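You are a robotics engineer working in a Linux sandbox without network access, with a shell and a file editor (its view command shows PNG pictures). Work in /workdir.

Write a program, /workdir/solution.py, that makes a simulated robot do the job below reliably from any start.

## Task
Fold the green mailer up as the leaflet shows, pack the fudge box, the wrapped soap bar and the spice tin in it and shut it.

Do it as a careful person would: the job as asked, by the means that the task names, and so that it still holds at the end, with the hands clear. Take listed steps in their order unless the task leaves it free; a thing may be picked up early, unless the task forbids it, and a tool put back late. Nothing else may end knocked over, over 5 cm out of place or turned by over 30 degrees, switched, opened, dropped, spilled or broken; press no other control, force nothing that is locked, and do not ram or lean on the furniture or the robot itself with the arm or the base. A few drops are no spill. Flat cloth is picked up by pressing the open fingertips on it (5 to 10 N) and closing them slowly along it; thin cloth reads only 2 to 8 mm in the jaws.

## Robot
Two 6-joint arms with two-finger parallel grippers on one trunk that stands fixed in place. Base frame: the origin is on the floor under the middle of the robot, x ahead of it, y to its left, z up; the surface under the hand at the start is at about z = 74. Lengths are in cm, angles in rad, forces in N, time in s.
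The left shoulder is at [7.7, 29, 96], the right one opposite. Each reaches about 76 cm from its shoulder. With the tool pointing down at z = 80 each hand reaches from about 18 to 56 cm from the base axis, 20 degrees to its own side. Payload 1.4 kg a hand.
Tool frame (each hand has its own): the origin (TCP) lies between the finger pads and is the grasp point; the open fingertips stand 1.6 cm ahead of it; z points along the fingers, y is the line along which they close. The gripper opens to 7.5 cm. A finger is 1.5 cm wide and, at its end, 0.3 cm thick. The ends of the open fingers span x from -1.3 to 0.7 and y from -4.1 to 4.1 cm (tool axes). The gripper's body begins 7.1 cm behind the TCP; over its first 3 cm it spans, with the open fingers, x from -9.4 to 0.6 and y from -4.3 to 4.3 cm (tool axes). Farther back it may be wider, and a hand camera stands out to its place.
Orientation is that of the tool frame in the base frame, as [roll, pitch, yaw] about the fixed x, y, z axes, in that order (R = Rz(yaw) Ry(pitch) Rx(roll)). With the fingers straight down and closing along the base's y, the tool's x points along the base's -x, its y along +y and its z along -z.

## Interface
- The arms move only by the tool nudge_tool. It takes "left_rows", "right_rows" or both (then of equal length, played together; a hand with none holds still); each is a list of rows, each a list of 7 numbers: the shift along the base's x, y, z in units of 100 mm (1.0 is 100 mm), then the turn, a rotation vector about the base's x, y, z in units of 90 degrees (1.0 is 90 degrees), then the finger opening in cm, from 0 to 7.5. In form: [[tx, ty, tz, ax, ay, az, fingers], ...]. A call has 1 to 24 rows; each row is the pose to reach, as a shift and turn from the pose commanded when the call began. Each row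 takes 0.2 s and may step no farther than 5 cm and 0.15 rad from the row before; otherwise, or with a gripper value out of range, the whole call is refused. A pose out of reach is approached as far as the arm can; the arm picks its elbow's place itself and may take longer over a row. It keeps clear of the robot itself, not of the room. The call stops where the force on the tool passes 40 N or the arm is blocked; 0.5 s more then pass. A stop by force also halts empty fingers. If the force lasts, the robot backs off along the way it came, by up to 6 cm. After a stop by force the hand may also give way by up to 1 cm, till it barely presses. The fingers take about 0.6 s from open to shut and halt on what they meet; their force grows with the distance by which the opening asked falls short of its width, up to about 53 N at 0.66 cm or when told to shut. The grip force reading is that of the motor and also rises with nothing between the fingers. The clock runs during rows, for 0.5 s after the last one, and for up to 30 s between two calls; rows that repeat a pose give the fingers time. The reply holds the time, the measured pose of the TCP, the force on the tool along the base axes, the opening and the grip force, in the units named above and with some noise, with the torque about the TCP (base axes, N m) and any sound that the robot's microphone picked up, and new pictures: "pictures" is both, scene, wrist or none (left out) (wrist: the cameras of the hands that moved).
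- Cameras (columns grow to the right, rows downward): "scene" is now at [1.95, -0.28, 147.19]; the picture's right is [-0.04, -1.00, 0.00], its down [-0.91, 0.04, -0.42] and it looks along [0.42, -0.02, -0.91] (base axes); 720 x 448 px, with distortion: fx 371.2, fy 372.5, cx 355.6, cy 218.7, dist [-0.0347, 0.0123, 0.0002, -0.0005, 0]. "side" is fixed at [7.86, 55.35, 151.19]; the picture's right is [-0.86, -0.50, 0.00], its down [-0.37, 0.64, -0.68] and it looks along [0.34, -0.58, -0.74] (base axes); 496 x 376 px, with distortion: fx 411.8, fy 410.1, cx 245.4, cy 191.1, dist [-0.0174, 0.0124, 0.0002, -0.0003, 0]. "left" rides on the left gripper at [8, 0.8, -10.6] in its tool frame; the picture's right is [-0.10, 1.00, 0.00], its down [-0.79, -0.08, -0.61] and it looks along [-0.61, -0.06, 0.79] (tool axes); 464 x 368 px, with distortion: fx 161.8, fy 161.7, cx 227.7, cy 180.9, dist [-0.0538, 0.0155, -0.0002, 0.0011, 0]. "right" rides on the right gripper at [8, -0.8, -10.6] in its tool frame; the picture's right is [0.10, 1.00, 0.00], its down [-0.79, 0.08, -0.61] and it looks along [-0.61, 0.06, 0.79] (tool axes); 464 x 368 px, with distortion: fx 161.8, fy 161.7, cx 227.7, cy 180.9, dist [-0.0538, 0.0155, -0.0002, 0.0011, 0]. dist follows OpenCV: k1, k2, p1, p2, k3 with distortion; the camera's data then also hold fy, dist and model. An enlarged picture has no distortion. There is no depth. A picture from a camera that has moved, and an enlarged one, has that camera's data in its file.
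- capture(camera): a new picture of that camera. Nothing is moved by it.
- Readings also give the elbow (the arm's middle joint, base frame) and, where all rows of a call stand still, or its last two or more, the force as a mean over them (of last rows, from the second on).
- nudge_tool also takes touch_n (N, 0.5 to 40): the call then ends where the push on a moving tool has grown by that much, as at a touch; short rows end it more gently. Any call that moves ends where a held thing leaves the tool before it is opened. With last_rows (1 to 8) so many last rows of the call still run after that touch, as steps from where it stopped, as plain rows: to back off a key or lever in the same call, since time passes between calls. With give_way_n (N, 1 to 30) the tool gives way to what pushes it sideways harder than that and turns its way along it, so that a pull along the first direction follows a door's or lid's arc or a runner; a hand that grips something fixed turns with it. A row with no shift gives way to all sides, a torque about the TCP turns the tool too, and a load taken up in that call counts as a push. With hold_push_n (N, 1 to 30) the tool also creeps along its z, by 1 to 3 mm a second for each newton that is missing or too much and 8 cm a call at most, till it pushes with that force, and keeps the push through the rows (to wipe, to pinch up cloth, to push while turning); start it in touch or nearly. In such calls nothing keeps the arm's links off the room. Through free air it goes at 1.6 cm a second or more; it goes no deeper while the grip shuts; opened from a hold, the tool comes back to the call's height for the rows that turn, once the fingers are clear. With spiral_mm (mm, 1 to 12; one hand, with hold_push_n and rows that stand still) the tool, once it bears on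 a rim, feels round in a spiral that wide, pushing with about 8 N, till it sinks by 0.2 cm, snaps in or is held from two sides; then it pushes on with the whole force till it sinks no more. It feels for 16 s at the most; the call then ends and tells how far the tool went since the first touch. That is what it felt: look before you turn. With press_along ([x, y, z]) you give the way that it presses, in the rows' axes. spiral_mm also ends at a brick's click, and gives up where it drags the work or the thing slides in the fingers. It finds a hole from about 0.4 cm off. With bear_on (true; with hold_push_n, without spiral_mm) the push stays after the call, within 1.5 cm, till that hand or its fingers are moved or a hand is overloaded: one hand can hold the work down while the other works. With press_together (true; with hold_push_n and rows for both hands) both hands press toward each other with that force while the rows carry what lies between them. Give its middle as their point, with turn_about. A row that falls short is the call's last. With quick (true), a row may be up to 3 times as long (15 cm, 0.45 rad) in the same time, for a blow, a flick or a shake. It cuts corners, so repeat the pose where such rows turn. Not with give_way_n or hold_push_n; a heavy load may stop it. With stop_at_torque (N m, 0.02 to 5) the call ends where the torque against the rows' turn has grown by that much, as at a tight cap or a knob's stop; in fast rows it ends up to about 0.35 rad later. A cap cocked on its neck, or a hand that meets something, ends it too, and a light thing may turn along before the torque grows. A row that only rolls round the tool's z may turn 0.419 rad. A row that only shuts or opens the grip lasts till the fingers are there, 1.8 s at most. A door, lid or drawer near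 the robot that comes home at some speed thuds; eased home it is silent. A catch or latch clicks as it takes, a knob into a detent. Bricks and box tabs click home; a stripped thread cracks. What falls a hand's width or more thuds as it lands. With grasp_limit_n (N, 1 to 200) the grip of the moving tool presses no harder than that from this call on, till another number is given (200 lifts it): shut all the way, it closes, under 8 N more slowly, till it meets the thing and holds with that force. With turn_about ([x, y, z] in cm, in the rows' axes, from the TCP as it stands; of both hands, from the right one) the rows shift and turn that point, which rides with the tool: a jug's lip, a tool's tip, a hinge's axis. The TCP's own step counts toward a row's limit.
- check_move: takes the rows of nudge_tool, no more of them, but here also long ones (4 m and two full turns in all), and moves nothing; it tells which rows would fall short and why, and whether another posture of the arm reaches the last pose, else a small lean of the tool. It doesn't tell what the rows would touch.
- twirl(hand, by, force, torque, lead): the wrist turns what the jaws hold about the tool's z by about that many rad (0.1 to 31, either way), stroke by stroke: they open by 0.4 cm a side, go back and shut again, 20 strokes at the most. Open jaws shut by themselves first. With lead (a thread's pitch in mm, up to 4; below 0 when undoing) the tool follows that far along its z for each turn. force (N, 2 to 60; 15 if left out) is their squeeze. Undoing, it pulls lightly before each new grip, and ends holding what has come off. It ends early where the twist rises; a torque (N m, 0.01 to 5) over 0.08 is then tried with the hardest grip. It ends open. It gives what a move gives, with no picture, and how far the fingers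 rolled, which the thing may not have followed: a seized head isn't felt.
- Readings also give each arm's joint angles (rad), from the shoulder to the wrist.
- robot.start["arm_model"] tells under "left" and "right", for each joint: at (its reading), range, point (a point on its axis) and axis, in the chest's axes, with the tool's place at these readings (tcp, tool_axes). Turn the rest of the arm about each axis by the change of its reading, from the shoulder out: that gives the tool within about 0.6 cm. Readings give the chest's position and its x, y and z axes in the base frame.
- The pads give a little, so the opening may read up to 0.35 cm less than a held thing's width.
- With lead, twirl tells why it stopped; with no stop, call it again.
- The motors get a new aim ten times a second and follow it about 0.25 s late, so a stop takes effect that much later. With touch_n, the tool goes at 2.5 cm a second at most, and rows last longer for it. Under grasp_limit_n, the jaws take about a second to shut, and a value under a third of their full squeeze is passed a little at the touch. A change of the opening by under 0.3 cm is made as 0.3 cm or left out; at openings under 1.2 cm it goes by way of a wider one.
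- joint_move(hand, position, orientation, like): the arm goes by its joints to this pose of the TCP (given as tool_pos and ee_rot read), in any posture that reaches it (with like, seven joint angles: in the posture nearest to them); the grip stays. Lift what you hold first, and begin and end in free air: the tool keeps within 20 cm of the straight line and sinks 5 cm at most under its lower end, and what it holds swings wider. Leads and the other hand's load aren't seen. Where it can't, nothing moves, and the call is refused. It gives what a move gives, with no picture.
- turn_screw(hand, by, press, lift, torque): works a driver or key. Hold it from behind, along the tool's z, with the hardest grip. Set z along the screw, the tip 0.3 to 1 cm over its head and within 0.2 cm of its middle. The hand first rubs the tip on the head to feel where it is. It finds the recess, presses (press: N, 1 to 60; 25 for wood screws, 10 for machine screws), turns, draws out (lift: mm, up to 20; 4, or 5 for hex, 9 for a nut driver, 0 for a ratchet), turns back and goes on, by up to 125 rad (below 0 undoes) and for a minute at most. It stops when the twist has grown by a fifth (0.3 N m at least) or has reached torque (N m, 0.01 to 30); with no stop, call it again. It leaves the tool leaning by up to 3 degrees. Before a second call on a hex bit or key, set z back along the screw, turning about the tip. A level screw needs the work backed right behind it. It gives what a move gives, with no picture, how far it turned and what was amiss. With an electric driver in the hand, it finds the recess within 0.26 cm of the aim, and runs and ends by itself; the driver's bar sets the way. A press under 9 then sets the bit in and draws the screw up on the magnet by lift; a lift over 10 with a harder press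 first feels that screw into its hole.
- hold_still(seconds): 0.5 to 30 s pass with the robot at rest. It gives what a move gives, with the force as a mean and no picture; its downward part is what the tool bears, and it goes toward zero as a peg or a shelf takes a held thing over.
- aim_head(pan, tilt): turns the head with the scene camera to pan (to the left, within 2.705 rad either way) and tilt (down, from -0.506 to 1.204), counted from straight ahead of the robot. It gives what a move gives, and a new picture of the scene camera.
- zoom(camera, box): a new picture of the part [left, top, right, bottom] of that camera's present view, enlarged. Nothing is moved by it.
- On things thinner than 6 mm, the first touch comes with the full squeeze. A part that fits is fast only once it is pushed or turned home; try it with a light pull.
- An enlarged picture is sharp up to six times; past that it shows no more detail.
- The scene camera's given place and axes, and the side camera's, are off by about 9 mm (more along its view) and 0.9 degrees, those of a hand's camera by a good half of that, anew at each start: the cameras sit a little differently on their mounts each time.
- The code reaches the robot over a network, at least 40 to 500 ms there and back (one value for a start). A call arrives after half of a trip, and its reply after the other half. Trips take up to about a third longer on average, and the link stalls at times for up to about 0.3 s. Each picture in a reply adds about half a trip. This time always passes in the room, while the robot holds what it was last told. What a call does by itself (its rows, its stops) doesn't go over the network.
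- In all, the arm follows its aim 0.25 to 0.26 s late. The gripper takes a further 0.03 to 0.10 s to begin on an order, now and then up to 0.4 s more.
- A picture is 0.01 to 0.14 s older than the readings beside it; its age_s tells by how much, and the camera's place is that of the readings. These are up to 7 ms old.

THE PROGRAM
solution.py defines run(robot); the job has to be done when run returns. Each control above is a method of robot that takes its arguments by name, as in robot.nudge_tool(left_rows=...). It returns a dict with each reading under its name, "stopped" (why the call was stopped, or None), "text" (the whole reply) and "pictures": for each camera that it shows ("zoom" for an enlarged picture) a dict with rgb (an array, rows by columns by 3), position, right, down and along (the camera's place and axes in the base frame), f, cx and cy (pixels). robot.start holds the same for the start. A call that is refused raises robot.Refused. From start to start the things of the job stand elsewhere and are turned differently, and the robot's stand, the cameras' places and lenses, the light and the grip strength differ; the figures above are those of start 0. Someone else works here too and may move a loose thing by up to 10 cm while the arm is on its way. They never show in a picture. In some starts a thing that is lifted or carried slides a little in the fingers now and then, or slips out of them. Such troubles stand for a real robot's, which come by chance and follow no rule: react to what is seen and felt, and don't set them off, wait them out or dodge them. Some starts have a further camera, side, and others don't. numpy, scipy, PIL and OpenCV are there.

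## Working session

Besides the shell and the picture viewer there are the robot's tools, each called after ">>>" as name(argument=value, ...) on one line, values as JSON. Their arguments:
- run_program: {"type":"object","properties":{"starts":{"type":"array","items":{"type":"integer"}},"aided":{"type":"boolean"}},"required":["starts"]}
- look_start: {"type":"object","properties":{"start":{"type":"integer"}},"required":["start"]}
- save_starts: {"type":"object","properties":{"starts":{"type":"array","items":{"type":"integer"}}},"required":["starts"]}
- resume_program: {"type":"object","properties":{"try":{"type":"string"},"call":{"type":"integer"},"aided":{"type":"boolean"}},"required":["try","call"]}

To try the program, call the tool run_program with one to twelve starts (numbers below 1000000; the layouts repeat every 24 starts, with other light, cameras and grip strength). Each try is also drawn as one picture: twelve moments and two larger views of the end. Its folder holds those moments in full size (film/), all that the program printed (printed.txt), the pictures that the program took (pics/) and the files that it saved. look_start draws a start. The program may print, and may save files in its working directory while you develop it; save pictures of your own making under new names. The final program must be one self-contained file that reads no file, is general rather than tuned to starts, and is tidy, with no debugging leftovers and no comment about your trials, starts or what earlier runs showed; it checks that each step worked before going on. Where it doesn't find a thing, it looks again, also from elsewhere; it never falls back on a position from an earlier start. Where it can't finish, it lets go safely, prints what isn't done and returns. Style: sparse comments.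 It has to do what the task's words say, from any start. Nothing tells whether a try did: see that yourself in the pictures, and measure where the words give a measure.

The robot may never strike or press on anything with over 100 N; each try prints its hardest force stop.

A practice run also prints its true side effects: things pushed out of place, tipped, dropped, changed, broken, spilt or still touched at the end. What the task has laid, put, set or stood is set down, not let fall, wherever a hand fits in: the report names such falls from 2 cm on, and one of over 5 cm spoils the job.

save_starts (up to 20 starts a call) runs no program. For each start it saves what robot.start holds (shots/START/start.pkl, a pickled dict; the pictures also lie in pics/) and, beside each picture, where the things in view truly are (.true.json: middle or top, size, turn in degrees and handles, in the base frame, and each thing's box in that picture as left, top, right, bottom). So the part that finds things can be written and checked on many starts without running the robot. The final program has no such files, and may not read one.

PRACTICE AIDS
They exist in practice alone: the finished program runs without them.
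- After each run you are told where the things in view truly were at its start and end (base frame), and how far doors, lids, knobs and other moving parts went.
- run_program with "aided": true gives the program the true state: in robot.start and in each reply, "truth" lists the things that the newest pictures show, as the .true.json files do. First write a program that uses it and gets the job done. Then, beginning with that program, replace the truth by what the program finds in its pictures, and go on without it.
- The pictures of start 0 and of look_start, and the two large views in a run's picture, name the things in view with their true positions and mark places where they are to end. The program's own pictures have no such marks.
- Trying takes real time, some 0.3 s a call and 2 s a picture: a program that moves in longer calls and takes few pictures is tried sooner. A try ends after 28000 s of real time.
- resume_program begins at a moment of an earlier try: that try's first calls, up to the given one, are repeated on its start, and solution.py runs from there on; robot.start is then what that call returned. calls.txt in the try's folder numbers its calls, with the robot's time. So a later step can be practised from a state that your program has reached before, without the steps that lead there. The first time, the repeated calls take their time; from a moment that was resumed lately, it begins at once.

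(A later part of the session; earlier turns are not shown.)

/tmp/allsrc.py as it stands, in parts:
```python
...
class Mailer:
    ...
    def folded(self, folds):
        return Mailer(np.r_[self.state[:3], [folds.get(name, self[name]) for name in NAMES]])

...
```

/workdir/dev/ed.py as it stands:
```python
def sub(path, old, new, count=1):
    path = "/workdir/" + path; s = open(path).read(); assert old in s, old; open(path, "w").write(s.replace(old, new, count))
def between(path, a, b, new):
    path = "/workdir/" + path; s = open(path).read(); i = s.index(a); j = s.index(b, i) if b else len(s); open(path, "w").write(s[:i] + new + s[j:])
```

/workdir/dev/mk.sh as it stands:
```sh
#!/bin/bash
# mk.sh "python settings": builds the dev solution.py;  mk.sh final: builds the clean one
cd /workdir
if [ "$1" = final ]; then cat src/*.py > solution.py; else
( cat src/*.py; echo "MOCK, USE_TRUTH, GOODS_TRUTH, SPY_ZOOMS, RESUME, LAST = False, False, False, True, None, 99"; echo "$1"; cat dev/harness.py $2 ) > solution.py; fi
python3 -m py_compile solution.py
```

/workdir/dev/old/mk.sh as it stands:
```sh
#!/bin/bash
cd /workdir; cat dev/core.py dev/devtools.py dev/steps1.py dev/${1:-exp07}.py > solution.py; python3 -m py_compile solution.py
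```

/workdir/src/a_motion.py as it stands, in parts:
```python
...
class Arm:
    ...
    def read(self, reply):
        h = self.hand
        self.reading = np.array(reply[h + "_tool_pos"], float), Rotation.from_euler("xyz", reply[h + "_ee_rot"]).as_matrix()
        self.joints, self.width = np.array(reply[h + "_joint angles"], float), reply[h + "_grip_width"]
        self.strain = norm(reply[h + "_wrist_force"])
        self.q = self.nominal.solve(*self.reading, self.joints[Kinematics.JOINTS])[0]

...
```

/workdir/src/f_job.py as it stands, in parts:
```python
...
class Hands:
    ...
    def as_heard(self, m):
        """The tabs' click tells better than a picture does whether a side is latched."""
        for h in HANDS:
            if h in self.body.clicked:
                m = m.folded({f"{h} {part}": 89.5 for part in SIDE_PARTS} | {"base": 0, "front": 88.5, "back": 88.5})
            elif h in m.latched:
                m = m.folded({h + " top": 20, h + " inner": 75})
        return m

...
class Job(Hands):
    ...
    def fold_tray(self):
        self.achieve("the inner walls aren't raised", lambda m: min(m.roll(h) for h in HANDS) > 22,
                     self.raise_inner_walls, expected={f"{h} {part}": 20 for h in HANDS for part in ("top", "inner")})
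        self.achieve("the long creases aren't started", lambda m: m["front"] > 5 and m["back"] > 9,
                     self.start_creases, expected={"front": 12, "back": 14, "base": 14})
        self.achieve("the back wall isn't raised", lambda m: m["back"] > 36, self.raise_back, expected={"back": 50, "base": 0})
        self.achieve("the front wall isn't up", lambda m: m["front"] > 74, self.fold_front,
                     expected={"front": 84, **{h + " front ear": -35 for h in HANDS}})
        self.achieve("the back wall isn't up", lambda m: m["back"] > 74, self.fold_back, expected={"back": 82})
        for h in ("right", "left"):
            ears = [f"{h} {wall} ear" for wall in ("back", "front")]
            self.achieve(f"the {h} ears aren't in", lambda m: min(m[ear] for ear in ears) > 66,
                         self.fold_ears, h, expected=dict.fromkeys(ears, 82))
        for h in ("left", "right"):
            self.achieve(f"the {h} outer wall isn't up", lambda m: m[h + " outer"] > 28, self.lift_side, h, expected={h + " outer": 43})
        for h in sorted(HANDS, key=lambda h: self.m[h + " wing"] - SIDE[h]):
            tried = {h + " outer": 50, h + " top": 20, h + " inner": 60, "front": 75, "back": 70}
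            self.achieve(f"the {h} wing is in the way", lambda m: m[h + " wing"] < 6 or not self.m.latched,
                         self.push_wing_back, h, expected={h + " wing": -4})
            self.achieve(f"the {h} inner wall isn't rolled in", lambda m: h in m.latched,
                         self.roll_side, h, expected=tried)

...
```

```bash
cd /workdir && sed -n 391,740p src/f_job.py; cat dev/harness.py
```

```text
        self.bring(ROOM_WALLED, max(33, self.edge + 5.5), max(35, self.edge + 7))
        h = self.freer_hand()
        self.hold(OTHER[h], (15.6, -1), slant(32, 0), FRONT, 22)
        m, start = self.m, self.m["back"] + 5

        def under(fold, gain=0):
            return under_lid(m, h, fold, gain, ramp(fold, [60, 80, 110, 135], [11, 13, 13, 9.5]), ramp(fold, [20, 70, 120], [10.5, 7, 3]))

        self.go({h: under_lid(m, h, start, 0, 11, 17, 1)})
        self.sweep(h, under, start, ((75, 90), (105, 120, 135)))
        self.one(h, [on_back_wall(m, h, *args) for args in ((138, 7, 2), (139, 4.6, 3))], 1, 1)
        self.one(h, [on_back_wall(m, h, *args) for args in ((145, 5, 18), (150, 5, 24))], 1, 6)
        self.one(h, [on_back_wall(m, h, 140, 4.8, 4), on_back_wall(m, h, 132, 8, 0), under(115), under(95), under(80),
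                     under_lid(m, h, 80, 0, 11, 17)], 2)
        self.m = m.folded({"back": 82})

    def hold_inside(self, h):
        self.bring(ROOM_WALLED, max(37.5, self.edge + 11), max(40.5, self.edge + 13))
        self.hold(h, (6.5, 0.3), *tilted(0, 31), 20)

    def hold_side(self, h):
        self.go({h: astride_side(self.m, h, 9, 3.5)})
        self.one(h, [astride_side(self.m, h, 0.5, 3.5)], 1.5)
        self.body.settle(h)
        self.one(h, [astride_side(self.m, h, *args) for args in ((0, 1.5), (0, 0, 5))], 1.5, 3)
        self.look()

    def leave_sides(self, *hands):
        self.body.fingers(dict.fromkeys(hands, 3))
        self.body.move({h: [astride_side(self.m, h, back, 3) for back in (0.7, 9)] for h in hands}, 1.5)

    def fold_ears(self, h):
        self.hold_inside(OTHER[h])
        for wall in ("back", "front"):
            m, ear = self.m, f"{h} {wall} ear"
            if m[ear] < 70:
                self.approach({h: at_ear(m, h, wall, m[ear], 0, 1.5)}, 4 if wall == "back" else 7)
                self.sweep(h, lambda *args: at_ear(m, h, wall, *args), m[ear], ((20, 45, 70), (90, 115, 135), (150, 160)))
                back = [at_ear(m, h, wall, fold, 0) for fold in (150, 125, 100, 78)]
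                self.one(h, back + [back[-1].backed(8)], 2)
                self.m = m.folded({ear: 82})
                self.park(h)
                self.look({ear: 82})

    def push_wing_back(self, h):
        self.hold_side(OTHER[h])
        m = self.m
        way = [m.goal(h, (12.8, v, 12.5), slant(25, 55), FRONT, 0, push * Y) for v, push in ((1, 0), (4.5, 0), (9, 3))]
        self.approach({h: way[0]}, 3)
        self.one(h, way[1:] + way[:1], 1.5)
        self.park(h)
        self.leave_sides(OTHER[h])

    def lift_side(self, h):
        self.hold_inside(OTHER[h])
        m, start = self.m, max(self.m[h + " outer"], 0)
        slope = max(48, start + m.roll(h) + 4)

        def side(fold, least, *args):
            return lifting_side(m, h, max(fold, start), max(least, slope - 48 + min(least, 48)), *args)

        self.go({h: side(0, 44, 9, 5)})
        self.one(h, [side(0, 46, 5, 4.5), side(0, 48, 2.8, 1.5), side(0, 48, 2.8, 0)], 1.5, 3)
        self.one(h, [side(*args, 2.8, 0, 2) for args in ((10, 50), (30, 60), (50, 70), (70, 82), (92, 92))], 1.5)
        self.one(h, [side(70, 82, 2.8, 0), side(50, 75, 2.8, 0), side(50, 75, 2.8, 4), side(50, 75, 8, 4.5)], 2)
        self.m = m.folded({h + " outer": 43})

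    def roll_side(self, h):
        other, first = OTHER[h], not self.m.latched
        self.hold_inside(other) if first else self.hold_side(other)
        m = self.m
        raising = ((20.5, 4, 55, 4.5), (13.6, 4, 55, 4.5, 1.5), (12, 4.6, 42, 4.5, 1.5, 1), (10.6, 4.6, 28, 4.5, 1.5, 2))
        rolling = ((10.3, 3.8, 10, 4.5, 1, 4), (10.1, 3, 3, 3.8, 0, 4), (10.1, 2.4, 0, 2.5, 0, 3), (10.2, 2.4, 0, 1.5, 0, 2))
        self.go({h: rolling_side(m, h, 23, 7, 45, 4.5)})
        self.one(h, [rolling_side(m, h, *raising[0])], 2.5)
        self.one(h, [rolling_side(m, h, *args) for args in raising[1:] + ((10.5, 4.6, 25, 4.5, 0.5, 2),)], 1)
        self.m = m.folded({h + " outer": 88, h + " top": 15, h + " inner": 80})
        if first:
            self.release()
            self.stand_wall(other, "front")
            self.free_wall(other, "front")
            self.stand_wall(other, "back")
            self.m = self.m.folded({"front": 88, "back": 91})
        else:
            self.body.settle(other)
        m = self.recentred()
        for args in rolling:
            self.one(h, [rolling_side(m, h, *args)], 1, 1)
        self.m = m.folded({h + " outer": 90, h + " top": 60, h + " inner": 115})
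        if first:
            self.free_wall(other, "back")
            self.park(other)
        self.seat(h)
        if h in self.body.clicked:
            return self.leave_sides(*([h] if first else HANDS))
        if first:
            self.hold(other, (6.5, 0.3), *tilted(0, 31), 20)
        self.one(h, [rolling_side(m, h, *args[:4]) for args in (raising + rolling)[::-1]] + [rolling_side(m, h, 25, 7, 45, 4.5)], 1.5)
        self.m = m.folded({h + " top": 35, h + " inner": 70})
        self.park(h)
        self.release() if first else self.leave_sides(other)

    def stand_wall(self, h, wall):
        """Stands a long wall upright by its ear, so that the other ears lie low enough for the inner wall to pass."""
        m, fold = self.m, np.clip(self.m[wall], 55, 88)
        self.approach({h: round_ear(m, h, wall, fold, 4, u=9.9).backed(2)}, 6)
        self.one(h, [round_ear(m, h, wall, fold, 4, u=9.9)], 1.5)
        self.one(h, [round_ear(m, h, wall, fold, grip) for grip in (2, 0)], 1, 4, grasp_limit_n=15)
        self.one(h, [round_ear(m, h, wall, (fold + 92) / 2, 0, 6), round_ear(m, h, wall, 92, 0, 11 if wall == "front" else 16)], 1, 2)

    def free_wall(self, h, wall):
        loose = round_ear(self.m, h, wall, 90, 3)
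        self.one(h, [loose.opened(0), loose], 1, 2, grasp_limit_n=200)
        self.one(h, [loose.backed(8)], 2)

    def seat(self, h):
        """Leans the hand inward, which sets the tabs over their slots, and presses the ridge down with the palm."""
        arm = self.body.arm[h]
        arm.contact, arm.grip = PALM, 1.5
        for inward in (12, 14, 11, 15):
            self.one(h, [on_ridge(self.m, h, 7.2, 0)], 1, 2, grasp_limit_n=16)
            m = self.recentred()
            self.one(h, [on_ridge(m, h, 7.1, 0, inward)], 1, 2)
            self.body.settle(h)
            for press, less, grip in ((8, 0, 1.5), (15, 0, 1.5), (21, 1, 1.5), (25, 4, 1.5), (23, 5, 2.2)):
                self.one(h, [on_ridge(m, h, 6.5, press, inward - less).opened(grip)], 1, 4)
            if h in self.body.clicked:
                self.one(h, [on_ridge(m, h, 6.5, 23 + np.clip(30 - arm.strain, 0, 5), 7).opened(2.2)], 1, 3)
            self.one(h, [on_ridge(m, h, *args).opened(2.2) for args in ((6.6, 8, 3), (7.2, 0))], 1, grasp_limit_n=200)
            if h in self.body.clicked:
                break
        arm.contact = TIP

    # ------------------------------------------------------------ the goods

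    def pack_goods(self):
        for kind, u in zip(list(self.unpacked), (5.4, -5.4, 0)):
            before = filling(self.eyes.near, self.m)
            self.achieve("not all goods are packed", lambda m: filling(self.eyes.near, m) > before + 9, self.pack, kind, u, tries=8)
            self.unpacked.remove(kind)

    def pack(self, kind, u):
        self.bring(ROOM_BOX, max(38, self.edge + 11), max(42, self.edge + 13))
        self.find_goods()
        found = [good for good in self.goods if good.kind == kind]
        if not found:
            return
        good = min(found, key=lambda good: good.centre[0] - 40 * min(good.support, 0.5))
        h, m, width = "left" if good.centre[1] > 0 else "right", self.m, 2 * good.half[1]
        self.goods.remove(good)
        arm, taking = self.body.arm[h], self.handiest(h, grips_on(good, False))
        if self.hindrance(h, taking) > 0.3:
            return self.shift_good(h, good)
        self.pick(h, taking)
        taking = taking.opened(0)
        if abs(arm.width - width + 0.1) > 0.45:
            raise Stopped("the good isn't gripped right")
        if kind == "tin":
            axes = m.R @ rot(X, 10) @ frame(Z, OUTWARD * SIDE[h])
        else:
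            axes = m.R @ rot(Y, -12 * np.sign(u)) @ frame(Z, FRONT)
        centre = m.point(vec(u, 0.35, 0.85)) + axes[:, 2] * HEIGHT / 2
        laying = round_good(kind, centre, axes, 0)
        above = laying.shifted(8.5 * axes[:, 2] + m.R @ FRONT * (0 if kind == "tin" else 0.8))
        try:
            self.one(h, [taking.raised(5)], 2, carrying=True)
            self.go({h: above}, 4.2, carrying=True)
            self.body.settle(h)
            view = self.eyes.wrist(h)
            slide = slide_in_hand(view, Good(kind, good.half, arm.point((centre - laying.p) @ laying.R), axes))
            if not -2.4 < slide < 1.7:
                raise Stopped("the good is held by its end")
            shift = axes[:, 0] * np.clip(-0.8 * slide, -0.7, 1.7)
            laying, above = laying.shifted(shift), above.shifted(shift)
            self.one(h, [above, laying], 1.2, carrying=True)
            if arm.shortfall[2] < -3:
                raise Stopped("the good came down on a wall")
        except Stopped as why:
            if arm.width > width - 1 and "left the tool" not in str(why):
                self.put_back(h, taking)
            raise
        self.body.settle(h)
        self.body.fingers({h: width + 0.7}, grasp_limit_n=200)
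        self.one(h, [above.opened(width + 0.7)], 1.5)

    def pick(self, h, taking):
        self.failed.append(taking)
        self.go({h: taking.raised(7)}, grasp_limit_n=20)
        self.one(h, [taking], 2)
        self.body.settle(h)
        if self.body.arm[h].shortfall[2] < -0.8:
            raise Stopped("a finger came down on something")
        self.body.fingers({h: 0}, 6)
        if not 4 < self.body.arm[h].width < 6.3:
            raise Stopped("the good isn't in the fingers")
        self.failed.pop()

    def shift_good(self, h, good):
        """Sets a good that lies awkwardly down on a free spot where the hand gets at it well."""
        taking, things = self.handiest(h, grips_on(good, True)), np.r_[self.things(), self.m.surface()][:, :2]
        spots = sorted((vec(x, -SIDE[h] * y, good.centre[2]) for x in range(30, 51, 2) for y in range(26, 43, 2)),
                       key=lambda spot: norm(spot - good.centre) + 6 * max(0, 8 - norm(things - spot[:2], axis=1).min()))
        turns = [rot(Z, way - np.degrees(np.arctan2(taking.R[1, 0], taking.R[0, 0]))) for way in (90, -90)]
        setting = self.handiest(h, [Goal(spot + R @ (taking.p - good.centre), R @ taking.R, 7.5) for spot in spots[:3] for R in turns])
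        self.pick(h, taking)
        self.one(h, [taking.opened(0).raised(5)], 2, carrying=True)
        self.put_back(h, setting.opened(0))
        self.body.fingers({h: 6.5}, grasp_limit_n=200)
        self.one(h, [setting.opened(6.5).raised(7)], 2)

    def put_back(self, h, taking):
        self.one(h, [self.body.arm[h].here.raised(max(0.5, TABLE + 12 - self.body.arm[h].here.p[2]))], 1.5, carrying=True)
        self.go({h: taking.raised(5)}, 4.2, carrying=True)
        self.one(h, [taking], 1.2, carrying=True)

    # ------------------------------------------------------------ the lid

    def shut_lid(self):
        self.goods = []
        self.ready_lid()
        self.achieve("the lid isn't shut", lambda m: lid_tilt(m) > 84 and min(m[wing] for wing in WINGS) > 35, self.close_lid, "right",
                     expected={"lid": 90, "flap": 88, **dict.fromkeys(WINGS, 90)}, tries=5)

    def ready_lid(self):
        least = 55 if lid_tilt(self.m) < 16 else 62
        if self.m["flap"] < least or min(self.m[wing] for wing in WINGS) < 55:
            self.achieve("the lid isn't open", lambda m: lid_tilt(m) < 16, self.open_lid, expected={"lid": 0})
            for h in HANDS:
                self.achieve(f"the {h} wing isn't bent", lambda m: m[h + " wing"] > 55, self.bend_wing, h, expected={h + " wing": 66})
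            self.achieve("the flap isn't bent", lambda m: m["flap"] > least, self.bend_flap, "right", expected={"flap": 66})

    def close_lid(self, h):
        if lid_tilt(self.m) > 62:
            self.approach({h: on_lid(self.m, h, lid_tilt(self.m), 7)}, 6)
        else:
            self.ready_lid()
            self.tuck_flap(h)
        m = self.m
        self.one(h, [on_lid(m, h, 88, 7, 8), on_lid(m, h, 93, 7, 12, -3)], 1, 3)
        self.one(h, [on_lid(m, h, 90, 6.5), on_lid(m, h, 90, 6.5).raised(14)], 2)
        self.m = m.folded({"lid": 90, "flap": 88})

    def square_up(self):
        if lid_tilt(self.m) < 20:
            self.bring(ROOM_BOX, max(38.5, self.edge + 11), max(43, self.edge + 13))
        return self.m

    def bend_wing(self, hand):
        """Grips the wing and turns it far in, while the other hand holds the mailer by the other wing."""
        m = self.square_up()
        start = {h: m[h + " wing"] for h in HANDS}

        def wing(h, fold, grip, r=4):
            if h == hand:
                return round_wing(m, h, max(fold, start[h]), 51, grip, r)
            return round_wing(m, h, min(start[h], max(start[h] - 22, 175 - fold)), 70, grip, r)

        self.go({h: wing(h, -20, 6, 9) for h in HANDS})
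        self.both(wing, [(-20, 6)], 2.5)
        self.both(wing, [(-20, 2), (-20, 0)], 1, 4)
        self.both(wing, [(fold, 0) for fold in (20, 45, 70, 95, 115, 132)], 1.5, 2)
        self.both(wing, [(fold, 0) for fold in (105, 85, 70)], 1.5)
        self.body.fingers(dict.fromkeys(HANDS, 3))
        self.both(wing, [(68, 3, 10)], 2.5)
        self.m = m.folded({hand + " wing": 66})

    def bend_flap(self, h):
        """Grips the flap and turns it level while the box rocks back; then the rear finger alone pushes it on."""
        m = self.square_up()
        lid, start = lid_tilt(m), lid_tilt(m) + m["flap"]

        def round_flap(fold, grip, s=2.9, more=0, press=0):
            lean_back = ramp(fold, [start, max(start + 8, 60)], [lid, -25])
            return at_flap(m, h, lean_back, fold, max(fold, 12) + more, grip, s, press * vec(0, 0.25, -1), TIP)

        def behind_flap(lean_back, fold, tilt, grip, s, press=0):
            return at_flap(m, h, lean_back, fold, tilt, grip, s, -press * Z, finger(grip, -1))

        self.go({h: round_flap(start + 8, 7.5, 8, 8)})
        self.one(h, [round_flap(start + 4, 7.5, more=4)], 2.5)
        self.one(h, [round_flap(start, grip) for grip in (2, 0)], 1, 3)
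        self.one(h, [round_flap(fold, 0, press=4.5) for fold in (10, 25, 40, 55, 70, 82) if fold > start or fold > 80], 1.5)
        self.one(h, [behind_flap(-24, 84 + 2 * i, 82, 0.7 * i, 2.9, 6.8).opened(0.7 * (i - 1)) for i in (1, 2, 3, 4)], 2, 1)
        sunk = self.body.arm[h].shortfall[2]
        if sunk < 0.3:
            self.one(h, [behind_flap(-24, ramp(m["flap"], [15, 45], [101, 106]), 82, 2.8, 2.9, min(11, 6.8 - 1.5 * sunk))], 0.3, 2)
        self.one(h, [behind_flap(*args) for args in ((-18, 90, 72, 4, 3), (-10, 72, 55, 5.5, 3.2), (-5, 56, 45, 7, 5), (-5, 50, 45, 7, 8))], 1.5)
< truncated lines 288-303 >
....8, max(0, to / 47 * fold / 30)) for fold in np.linspace(start, to, 5)[1:]], 1.5, 2)
        self.m = m.folded({"lid": to, **dict.fromkeys(WINGS, 88)})

    def leave_wings(self, *hands):
        ways = (6.6, 2.4, 3.6), (11, 2.3, 3.6), (18, 2.2, 3.6, 8)
        self.body.move({h: [round_lid(self.m, h, max(0, self.m["lid"] - 1), *args) for args in ways] for h in hands}, 1.3)

    def open_lid(self):
        self.swing_lid(-22)
        self.m = self.m.folded({"lid": 0})
        self.leave_wings(*HANDS)

    def tuck_flap(self, h):
        """Pinches the flap under over the lid's corner and lowers it behind the front wall."""
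        self.swing_lid(50)
        self.leave_wings(h)
        other, arm = OTHER[h], self.body.arm[h]
        hold = round_lid(self.m, other, 50, 6.1, 1.95, 2.1)
        m = self.recentred()
        bending = [over_corner(m, h, 47, *args) for args in (
            (min(m["flap"], 70), 4.3, 5, 4, 0, 0, 10), (85, 4.3, 5, 1.5, 1, 0.5, 5), (104, 4.3, 4.5, 0.7, 1.5, 1.2), (118, 4.3, 4.3, 0, 2.5, 1.5))]
        self.approach({h: bending[0]}, 4)
        self.body.move({h: bending[1:], other: [hold.pushing(m.R @ FRONT * pull) for pull in (1.5, 2.2, 2.5)]}, 1, 1)
        m = self.recentred()
        self.one(h, [over_corner(m, h, 49, 122, 4.3, 4.3, 0, 3, 1)], 1, 1)
        self.leave_wings(other)
        for args in ((52, 124, 4.2, 4.4, 0, 3, 0.7), (61, 124, 3.9, 5.2, 0, 3.5, 0.5), (71, 122, 3.6, 6, 0, 4)):
            self.one(h, [over_corner(m, h, *args)], 1, 1)
            m = self.recentred()
            lag = (over_corner(m, h, *args).p - arm.here.p) @ m.R
            if args[0] > 60 and (lag[1] > 1.35 or lag[2] < -1.2):
                self.one(h, bending[::-1] + [bending[0].backed(7)], 1.2)
                raise Stopped("the flap doesn't go in")
        for args in ((78, 6.3, 6, 12, 4.9), (82, 6.5, 7, 3)):
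            self.one(h, [on_lid(m, h, *args)], 1, 2)


def run(robot):
    job = Job(robot)
    try:
        job.run()
    except (Stuck, Stopped) as why:
        print(f"Not finished: {why}")
        job.let_go()
    else:
        print("The mailer is folded, packed and shut.")

# ================================================================ DEV HARNESS
import pickle, builtins, time, traceback, os
np.set_printoptions(precision=1, suppress=True, linewidth=200)
def log(*a):
    with open("log.txt", "a") as f: builtins.print(*a, file=f)
def print(*a): log("PRINT", *a); builtins.print(*[str(x)[:160] for x in a])
TRUE = {"front wall": "front", "back wall": "back", "lid": "lid"}
for _h in HANDS:
    TRUE.update({f"{_h} outer wall": f"{_h} outer", f"{_h} wall top": f"{_h} top", f"{_h} inner wall": f"{_h} inner",
                 f"{_h} front ear": f"{_h} front ear", f"{_h} back ear": f"{_h} back ear", f"{_h} lid wing": f"{_h} wing"})
GOODS = {"fudge box": "block", "wrapped soap bar": "block", "spice tin": "tin"}
def short(n): return "".join(w[0] for w in n.split()).upper() if " " in n else n
class Spy:
    def __init__(s, robot):
        s.robot = robot; s.start = robot.start; s.Refused = robot.Refused; s.things = {}; s.n = 0; s.t = 0; s.fresh = set(); s.shown = {}; s.job = None; s.G = None; s.pic = None
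        s.note(robot.start, "start")
    def note(s, r, name):
        s.t = r.get("t", s.t)
        for p in (r.get("pictures") or {}).values(): s.pic = p
        for l in r["text"].split("\n"):
            if not re.match(r"(t:|stops so far|left_|right_|chest|head pan|(left|right) joints allow|[0-9.]+ times|taken|$)", l): log(f"  >>[{s.n}]", l[:230])
        s.fresh = set()
        for t in r.get("truth") or []:
            n = t["name"].replace("green mailer ", ""); n = TRUE.get(n, "flap" if "flap" in n else n)
            s.things[n] = t; s.fresh.add(n)
    def derive(s):
        T, F = s.things, s.fresh
        if "green mailer" not in F: return
        c = vec(*T["green mailer"]["centre"]); a = rad(T["green mailer"]["yaw"]); u0 = vec(np.cos(a), np.sin(a), 0)
        vs = [vec(*T[f"{h} {n}"]["axis"]) * -SIDE[h] for h in HANDS for n in ("outer", "top", "inner") if f"{h} {n}" in F]
        us = [(vec(*T[f"{h} outer"]["pivot"]) - c) * SIDE[h] for h in HANDS if f"{h} outer" in F]
        u = unit(sum(us)) if us else u0
        if u0 @ u < 0: u0 = -u0
        if len(us) < 2: u = u0
        u = unit(u + u0)
        tilt = T["green mailer"]["tilt"]
        v = unit(sum(vs)) if vs else np.cross(Z, u) * np.cos(rad(tilt)) - Z * np.sin(rad(tilt)); v = unit(v - u * (u @ v)); w = np.cross(u, v)
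        rock = -np.degrees(np.arcsin(v[2])); o = c + v * 5.65 - np.cross(Z, u) * 5.65
        s.pose = vec(o[0], o[1], (np.degrees(np.arctan2(u[1], u[0])) + 180) % 180 - 90)
        def ang(part, sign):
            d = [vec(*T[f"{h} {part}"]["axis"]) * -SIDE[h] for h in HANDS if f"{h} {part}" in F]
            return np.degrees(np.arctan2(sign * sum(d) @ w, sum(d) @ v)) if d else None
        def put(n, val):
            if n not in F and val is not None: T[n] = dict(now=(val + 60) % 360 - 60); F.add(n)
        put("base", rock if abs(rock) > 1.5 else 0); put("front", ang("front ear", -1)); put("back", ang("back ear", 1))
        l = ang("wing", 1)
        if l is not None and "back" in T: put("lid", l - T["back"]["now"])
    def mapped(s, p, turn=0):
        if s.G is None: return vec(*p), turn
        a, b = s.G; q = b.point(a.local(vec(*p))); return q, turn + b.turn - a.turn
    def truth(s, m):
        s.derive()
        if not hasattr(s, "pose"): return m
        p, turn = s.mapped((*s.pose[:2], TABLE), s.pose[2])
        return m.folded({n: s.things[n]["now"] for n in NAMES if n in s.fresh}).at(p[0], p[1], turn)
    def changes(s):
        s.derive(); out = []
        if "green mailer" in s.fresh:
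            p, turn = s.mapped((*s.pose[:2], TABLE), s.pose[2]); p = vec(p[0], p[1], turn / 4)
            if norm(p - s.shown.get("box", 0)) > 0.35: s.shown["box"] = p; out.append(f"box({p[0]:.1f},{p[1]:.1f},{turn:.0f})")
        for n in NAMES:
            if n in s.fresh and abs(s.things[n]["now"] - s.shown.get(n, 0)) > 2.5: s.shown[n] = s.things[n]["now"]; out.append(f"{short(n)}={s.shown[n]:.0f}")
        if s.step in ("bend_flap", "close_lid") and "flap" in s.fresh and s.job.m:
            hinge = s.mapped(s.things["flap"]["pivot"])[0]; a = s.job.body.arm["right"]; m = s.job.m
            out.append(f"hinge{m.local(hinge)[1:]} rear{m.local(a.point(finger(a.width, -1)))[1:]} front{m.local(a.point(finger(a.width, 1)))[1:]}")
        for n in GOODS:
            if n in s.fresh and norm(vec(*s.things[n]["centre"]) - s.shown.get(n, 0)) > 0.6:
                s.shown[n] = vec(*s.things[n]["centre"]); out.append(f"{n.split()[-2]}{s.job.m.local(s.mapped(s.shown[n])[0]) if s.job and s.job.m else s.shown[n]}t{s.things[n]['tilt']}")
        return " ".join(out)
    def __getattr__(s, name):
        f = getattr(s.robot, name)
        def call(*a, **k):
            r = f(*a, **k); s.n += 1; s.note(r, name); return r
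        return call

_play = Body.play
def logged_play(b, rows, **k):
    try: _play(b, rows, **k)
    finally:
        s = b.robot; m = s.job.m
        if rows and m:
            out = []
            for h in rows:
                a = b.arm[h]
                if norm(a.here.p - parked(h).p) > 4: out.append(f"{h[0]}{m.local(a.point(), h)} d{(m.local(m.origin + a.shortfall, h))} g{a.width:.1f}" + (f" F{a.strain:.0f}" if a.strain > 24 else ""))
            ch = s.changes()
            if out or ch: log(f" [{s.n}]", *out, "|", ch)
Body.play = logged_play

_mailer, _goods, _gauge, _wrist = Eyes.mailer, Eyes.goods, Eyes.gauge_arms, Eyes.wrist
STORE = []
def store(kind, view, pic, **k):
    if MOCK: return
    ok, png = cv2.imencode(".png", pic["rgb"])
    with open("views.pkl", "ab") as f: pickle.dump(dict(kind=kind, pic={**pic, "rgb": png}, pose=view.pose, **k), f)
_follow, _close_up = follow, Eyes.close_up
def follow(view, guesses, changed):
    s = SPY[0]
    if MOCK: return guesses[0], 1
    expected = guesses[0]; true = s.truth(expected) if s.things else None; fresh = [n for n in NAMES if n in s.fresh]
    store("mailer", view, s.pic, balls=s.job.eyes.balls(), n=s.n, expected=expected.state, guesses=[g.state for g in guesses], changed=list(changed), true=true and true.state, fresh=fresh, step=s.step, goods={n: (s.mapped(s.things[n]["centre"], s.things[n]["yaw"])) for n in GOODS if n in s.things})
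    m, sup = (true, 1) if USE_TRUTH else _follow(view, guesses, changed); err = []
    if true:
        e = m.state - true.state
        if norm(e[:2]) > 0.3 or abs(e[2]) > 1.2: err.append(f"pose{e[:3]}")
        err += [f"{short(n)}:{m[n]:.0f}/{true[n]:.0f}" for n in fresh if abs(m[n] - true[n]) > (3 if n in ("front", "back") else 7) and n[-3:] not in ("top", "ner")]
        err += [f"{h[0]}roll:{m.roll(h):.0f}/{true.roll(h):.0f}" for h in HANDS if abs(m.roll(h) - true.roll(h)) > 8 and h + " inner" in fresh]
    hide = [f"{h} {p}" for h in m.latched for p in SIDE_PARTS]
    log(f"LOOK[{s.n}] ({m.x:.1f},{m.y:.1f},{m.turn:.0f}) s{sup:.2f}", *m.latched, *[f"{short(n)}={m[n]:.0f}" for n in NAMES if abs(m[n]) > 4 and n not in hide], *(["ERR"] + err if err else [])); s.changes()
    return m, sup
SPY = [None]
def dev_mailer(e, guesses, changed):
    return guesses[0] if MOCK else _mailer(e, guesses, changed)
if MOCK: Eyes.close_up = lambda *a: None; Eyes.near = None
Eyes.mailer = dev_mailer
def true_goods(s, kind):
    return [Good(kind, HALF_SIZES[kind][-("soap" in n)], p, rot(Z, t)) for n, k in GOODS.items() if k == kind and n in s.things for p, t in [s.mapped(s.things[n]["centre"], s.things[n]["yaw"])]]
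def dev_goods(e, kinds, places):
    s = e.robot
    found = [] if MOCK else _goods(e, kinds, places); out = []
    for g in found:
        true = true_goods(s, g.kind); t = min(true, key=lambda t: norm(t.centre - g.centre)) if true else g
        out.append(f"{g.kind}{g.centre[:2]} s{g.support:.2f} e{norm(g.centre - t.centre):.1f},{(np.degrees(rotvec(g.axes @ t.axes.T)[2]) + 90) % 180 - 90 if g.kind != 'tin' else 0:.0f}")
    log("GOODS", len(kinds), *out)
    if MOCK: return [g for k in sorted(set(kinds)) for g in true_goods(s, k)[::-1][:kinds.count(k)]]
    return found
Eyes.goods = dev_goods
_slide, _filling = slide_in_hand, filling
def slide_in_hand(view, good):
    v = 0 if MOCK else _slide(view, good); log(f"   slide {v:.1f}"); return v
def filling(view, m):
    v = 30 * SPY[0].tried.count("14") + 30 * SPY[0].tried.count("15") + 30 * SPY[0].tried.count("16") if MOCK else _filling(view, m); log(f"   filling {v:.0f}"); return v
_side = lid_from_side
def lid_from_side(view, m):
    if MOCK: return m
    s = SPY[0]; new = _side(view, m); t = s.truth(m); log(f"SIDE lid {new['lid']:.0f}/{t['lid']:.0f} flap {new['flap']:.0f}/{t['flap']:.0f}")
    store("side", view, s.pic, balls=s.job.eyes.balls(), n=s.n, expected=m.state, true=t.state, changed=["lid", "flap"]); return new
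def dev_gauge(e, blank, sights):
    s = e.robot
    new = blank if MOCK else _gauge(e, blank, sights)
    if s.things:
        if not MOCK: e.close_up(new.surface(), 5)
        true = s.truth(new); s.G = (true, new)
        log("gauge", {h: len(v) for h, v in sights.items()}, "frame error", new.state[:3] - true.state[:3], "head", e.fix * vec(1, 1, 1, 57, 57, 57))
    for h, arm in e.body.arm.items():
        if not MOCK: log("  ", h, "residuals", np.round([norm(change_between(pose, nudged(arm.kin.pose(q), e.mount[h]))[:3] * 1) * 10 for q, pose, w in [(q, (p[0] + new.origin - blank.origin, p[1]), w) for q, p, w in sights[h]]], 1), "mm; offsets", np.degrees(arm.nominal.at - arm.kin.at))
    return new
Eyes.gauge_arms = dev_gauge
def dev_wrist(e, h):
    view = _wrist(e, h); s = e.robot
    if s.job.m: store("wrist", view, s.pic, balls=e.balls(), n=s.n, hand=h, step=s.step, tool=e.body.arm[h].kin.pose(e.body.arm[h].q), goods={n: (s.mapped(s.things[n]["centre"], s.things[n]["yaw"])) for n in GOODS if n in s.fresh})
    return view
Eyes.wrist = dev_wrist

class Done(Exception): pass
_achieve, _size_up = Job.achieve, Job.size_up
def save(job, k):
    s = job.body.robot; job.body.robot = job.eyes.robot = None
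    if not MOCK: pickle.dump(dict(job={**vars(job), "body": {**vars(job.body), "arm": {h: {**vars(a), "kin": vars(a.kin), "nominal": vars(a.nominal)} for h, a in job.body.arm.items()}}, "eyes": {k: v for k, v in vars(job.eyes).items() if k not in ("body", "wide", "near")}, "m": job.m.state, "failed": [], "goods": [vars(g) for g in job.goods]}, start={k: ({c: {**p, "rgb": None} for c, p in v.items()} if k == "pictures" else v) for k, v in s.start.items()}, n=s.n, things=s.things, G=s.G and [m.state for m in s.G], wide={**vars(job.eyes.wide), "image": None, "hidden": None}), open(f"ck{k}.pkl", "wb"))
    job.body.robot = job.eyes.robot = s
def dev_achieve(job, what, done, step, *args, **k):
    s = job.body.robot; s.k = getattr(s, "k", 0) + 1 if "k" in vars(s) else 1
    if RESUME and s.k < RESUME[1]: return
    if s.k > LAST: raise Done()
    def logged(*a):
        s.step = step.__name__; save(job, s.k) if not os.path.exists(f"ck{s.k}.pkl") else save(job, f"{s.k}_{s.n}")
        log(f"== {s.k} {step.__name__} {a} call {s.n} t {s.t:.0f}"); s.tried.append(f"{s.k}"); return step(*a)
    logged.__name__ = step.__name__
    return _achieve(job, what, done, logged, *args, **k)
Job.achieve = dev_achieve
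def dev_size_up(job):
    if not RESUME:
        _size_up(job); log("edge", job.edge, "clutter", len(job.clutter))
Job.size_up = dev_size_up
def bare(cls, d):
    o = object.__new__(cls); vars(o).update(d); return o
def run(robot):
    s = SPY[0] = Spy(robot); s.step = "size_up"; s.tried = []
    if RESUME:
        ck = pickle.load(open(f"/workdir/runs/{RESUME[0]}/ck{RESUME[2] if len(RESUME) > 2 else RESUME[1]}.pkl", "rb")); s.start, s.n = ck["start"], ck["n"]; s.things = ck["things"] | s.things; s.G = ck["G"] and [Mailer(g) for g in ck["G"]]
    job = s.job = Job(s)
    if RESUME:
        d = ck["job"]; vars(job).update({k: v for k, v in d.items() if k not in ("body", "eyes")}); job.m = Mailer(d["m"]); job.goods = [bare(Good, g) for g in d["goods"] if "half" in g]; job.unpacked = ["block", "block", "tin"]; job.failed = []; job.body.clicked = set(job.m.latched)
        for h, a in d["body"]["arm"].items(): vars(job.body.arm[h]).update({"adrift": True, **a, "kin": bare(Kinematics, a["kin"]), "nominal": bare(Kinematics, a["nominal"])})
        vars(job.eyes).update({**d["eyes"], "robot": s, "wide": bare(View, ck["wide"])})
        job.eyes.near = job.eyes.close_up(job.m.surface(), 5)
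        if RESUME[1] > 16: Job.pack_goods = lambda job: (setattr(s, "k", 20 if RESUME[1] > 20 else 16), job.unpacked.clear())
    try: job.run(); print("FINISHED")
    except Done: print("until here")
    except (Stuck, Stopped) as why: print("NOT FINISHED", why); job.let_go()
    except Exception: log(traceback.format_exc()); print("CRASH", traceback.format_exc()[-150:])
    print("steps", " ".join(s.tried), f"t {s.t:.0f}")
```

```bash
cd /workdir && sed -n 676,696p src/f_job.py && python3 - <<'E'
exec(open('dev/ed.py').read())
sub('src/f_job.py', '''tried = {h + " outer": 50, h + " top": 20, h + " inner": 60, "front": 75, "back": 70}''', '''tried = {h + " outer": 50, h + " top": 35, h + " inner": 70, "front": 75, "back": 70}''')
sub('src/f_job.py', '''m = m.folded({h + " top": 20, h + " inner": 75})''', '''m = m.folded({h + " top": 35, h + " inner": 70})''')
E
cat dev/mock.py; cat dev/l.sh; cat dev/t.sh
```

```text
            self.one(h, [behind_flap(-24, ramp(m["flap"], [15, 45], [101, 106]), 82, 2.8, 2.9, min(11, 6.8 - 1.5 * sunk))], 0.3, 2)
        self.one(h, [behind_flap(*args) for args in ((-18, 90, 72, 4, 3), (-10, 72, 55, 5.5, 3.2), (-5, 56, 45, 7, 5), (-5, 50, 45, 7, 8))], 1.5)
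        self.m = m.folded({"flap": 66})

    def swing_lid(self, to):
        """Sweeps both wings in between loosely held jaws and leads the lid to that tilt."""
        m = self.square_up()
        start = lid_tilt(m)

        def lid(h, *args):
            return round_lid(m, h, *args)

        ahead = ramp(start, [30, 45], [3, 2.3])
        self.go({h: lid(h, start, 18, ahead, 4.5, 8.5) for h in HANDS})
        self.both(lid, [(start, 14, ahead, 4.5)], 2.5)
        self.body.settle(*HANDS)
        self.both(lid, [(start, *args) for args in ((11.5, ahead, 4.5), (8.6, ahead, 4.4), (7, ahead - 0.4, 3.6), (6.1, 1.95, 2.1))], 1, 1)
        self.both(lid, [(fold, 6.1, 1.95, 2.1, 6.8, max(0, to / 47 * fold / 30)) for fold in np.linspace(start, to, 5)[1:]], 1.5, 2)
        self.m = m.folded({"lid": to, **dict.fromkeys(WINGS, 88)})

    def leave_wings(self, *hands):
"""Kinematic dry run: python3 dev/mock.py layouts... ; prints reach, keep-out and clearance troubles."""
import sys, glob, json, pickle, os, time
src = "".join(open(f).read() for f in sorted(glob.glob("/workdir/src/*.py")))
exec(src + "\nMOCK, USE_TRUTH, GOODS_TRUTH, SPY_ZOOMS, RESUME, LAST = True, True, True, False, None, 99\n" + open("/workdir/dev/harness.py").read())
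os.chdir("/tmp")
class Mock:
    Refused = KeyError
    def __init__(s, n):
        s.start = pickle.load(open(f"/workdir/shots/{n}/start.pkl", "rb")); T = {}
        for f in sorted(glob.glob(f"/workdir/shots/{n}/pics/*.true.json")):
            d = json.load(open(f))
            for t in (d if isinstance(d, list) else d.get("things", d)): T.setdefault(t["name"], t)
        s.start["truth"] = list(T.values()); s.arm = {h: Arm(h, s.start) for h in HANDS}; s.t = 0; s.bad = {}
    def flag(s, what, value):
        key = (s.spy.k if "k" in vars(s.spy) else 0, s.spy.step, what); s.bad[key] = max(s.bad.get(key, -99), value)
    def nudge_tool(s, left_rows=None, right_rows=None, **k):
        rows = {h: r for h, r in (("left", left_rows), ("right", right_rows)) if r}; base = {h: s.arm[h].sent for h in rows}; job = s.spy.job
        assert len({len(r) for r in rows.values()}) == 1
        free = job.m and sys._getframe(5).f_code.co_name == "go"
        room = Room(np.r_[job.things(), job.m.surface()] if free else job.clutter) if job.m else None
        for i in range(len(next(iter(rows.values())))):
            for h, r in rows.items():
                a, r = s.arm[h], r[i]; p, R = base[h][0] + vec(*r[:3]) * 10, turned(vec(*r[3:6]) * np.pi / 2) @ base[h][1]
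                assert norm(p - a.sent[0]) < 5 and norm(rotvec(R @ a.sent[1].T)) < 0.15 and 0 <= r[6] <= 7.5
                a.sent = p, R; a.q, miss = a.kin.solve(p, R, a.q); a.width = r[6]
                if miss > 1.5: s.flag(h + " cmd miss", miss)
                cam = p + R @ vec(8, 0, -11.7)
                if cam[0] < 19 and cam[2] < 93: s.flag(h + " keepout", 19 - cam[0])
                if room:
                    c, rr = a.kin.spheres(a.q, a.width); keep = slice(None) if free else c[:, 2] > 79; gap = (room.clearance(c) - rr)[keep].min()
                    if gap < 0.3: s.flag(h + (" route" if free else " clutter/body"), -gap)
            (c1, r1), (c2, r2) = (a.kin.spheres(a.q, a.width) for a in s.arm.values())
            gap = (norm(c1[:, None] - c2, axis=-1) - r1[:, None] - r2).min()
            if gap < 4.2: s.flag("arms gap", -gap)
            s.t += 0.2
        s.t += 0.9; out = dict(stopped=None, text="heard: click" if s.spy.step == "roll_side" else "", t=s.t)
        for h, a in s.arm.items():
            b = job.body.arm[h]; p, R = b.nominal.pose(b.want)
            w = a.width if a.width > 0.3 else 4.6 if s.spy.step == "pack" else 0.2
            out.update({h + "_tool_pos": p, h + "_ee_rot": Rotation.from_matrix(R).as_euler("xyz"), h + "_joint angles": np.insert(b.want, 2, 0), h + "_grip_width": w, h + "_wrist_force": [0, 0, 0]})
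        return out
    def aim_head(s, **k): return dict(text="", pictures=s.start["pictures"])
    capture = aim_head
    def joint_move(s, **k): raise KeyError()
_path = Arm.path
def path(a, goal, speed):
    out = _path(a, goal, speed); p, R = a.kin.pose(out[-1, :6]); miss = norm(np.r_[p - goal.p, 20 * rotvec(R @ goal.R.T)])
    if miss > 0.3: R0.flag(a.hand + " IK miss", miss)
    return out
Arm.path = path
Eyes.gauge_head = lambda e, blank: blank
Eyes.sight = lambda e, h, blank: []
Eyes.wrist = lambda e, h: None
_spy = Spy.__init__
def spy(s, robot): _spy(s, robot); robot.spy = s; s.keep = set(s.fresh)
Spy.__init__ = spy
def truth(s, m): s.fresh = set(s.keep); s.derive(); s.fresh = set(); return m.at(*s.pose)
Spy.truth = truth
log = lambda *a: None
if os.environ.get("V"): log = builtins.print
for n in map(int, sys.argv[1:]):
    R0 = Mock(n); t0 = time.time(); builtins.print("layout", n); run(R0)
    for (k, step, what), v in R0.bad.items(): builtins.print(f"   {k} {step}: {what} {v:.1f}")
    builtins.print(f"   cpu {time.time() - t0:.0f}")
#!/bin/bash
# l.sh [run] : compact log
r=${1:-$(ls /workdir/runs | tail -1)}
sed -E 's/ (fudge|soap|spice)\[[^]]*\]t[0-9]+//g; s/; the commanded pose.*//; s/stopped in row [0-9]+ //; s/\[ +/[/g; s/  +/ /g' /workdir/runs/$r/log.txt | cut -c1-190
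#!/bin/bash
# t.sh [run]: compact log of the tuck
/workdir/dev/l.sh $1 | sed -n '/== 2[0-9]/,$p' | grep -v "left the tool" | sed -E 's/left right front=88 back=88 //; s/ [lr]\[[^]]*\] d\[/ d[/g; s/ hinge\[/ H[/; s/ rear\[/ R[/; s/ front\[/ F[/' | cut -c1-150
```

```bash
cd /workdir && sed -i 's/"heard: click" if s.spy.step == "roll_side"/"heard: click" if s.spy.step == "roll_side" and any(a.contact is PALM for a in job.body.arm.values())/' dev/mock.py && time python3 dev/mock.py 9 && dev/mk.sh ""
```

```text
layout 9
FINISHED
steps 1 2 3 4 5 6 7 8 9 11 13 14 15 16 18 19 20 21 t 844
   3 raise_back: arms gap -1.8
   6 fold_ears: arms gap -3.8
   13 roll_side: arms gap -2.2
   19 bend_wing: arms gap -3.1
   cpu 21
real	0m22.134s
user	0m21.141s
sys	0m1.034s
```

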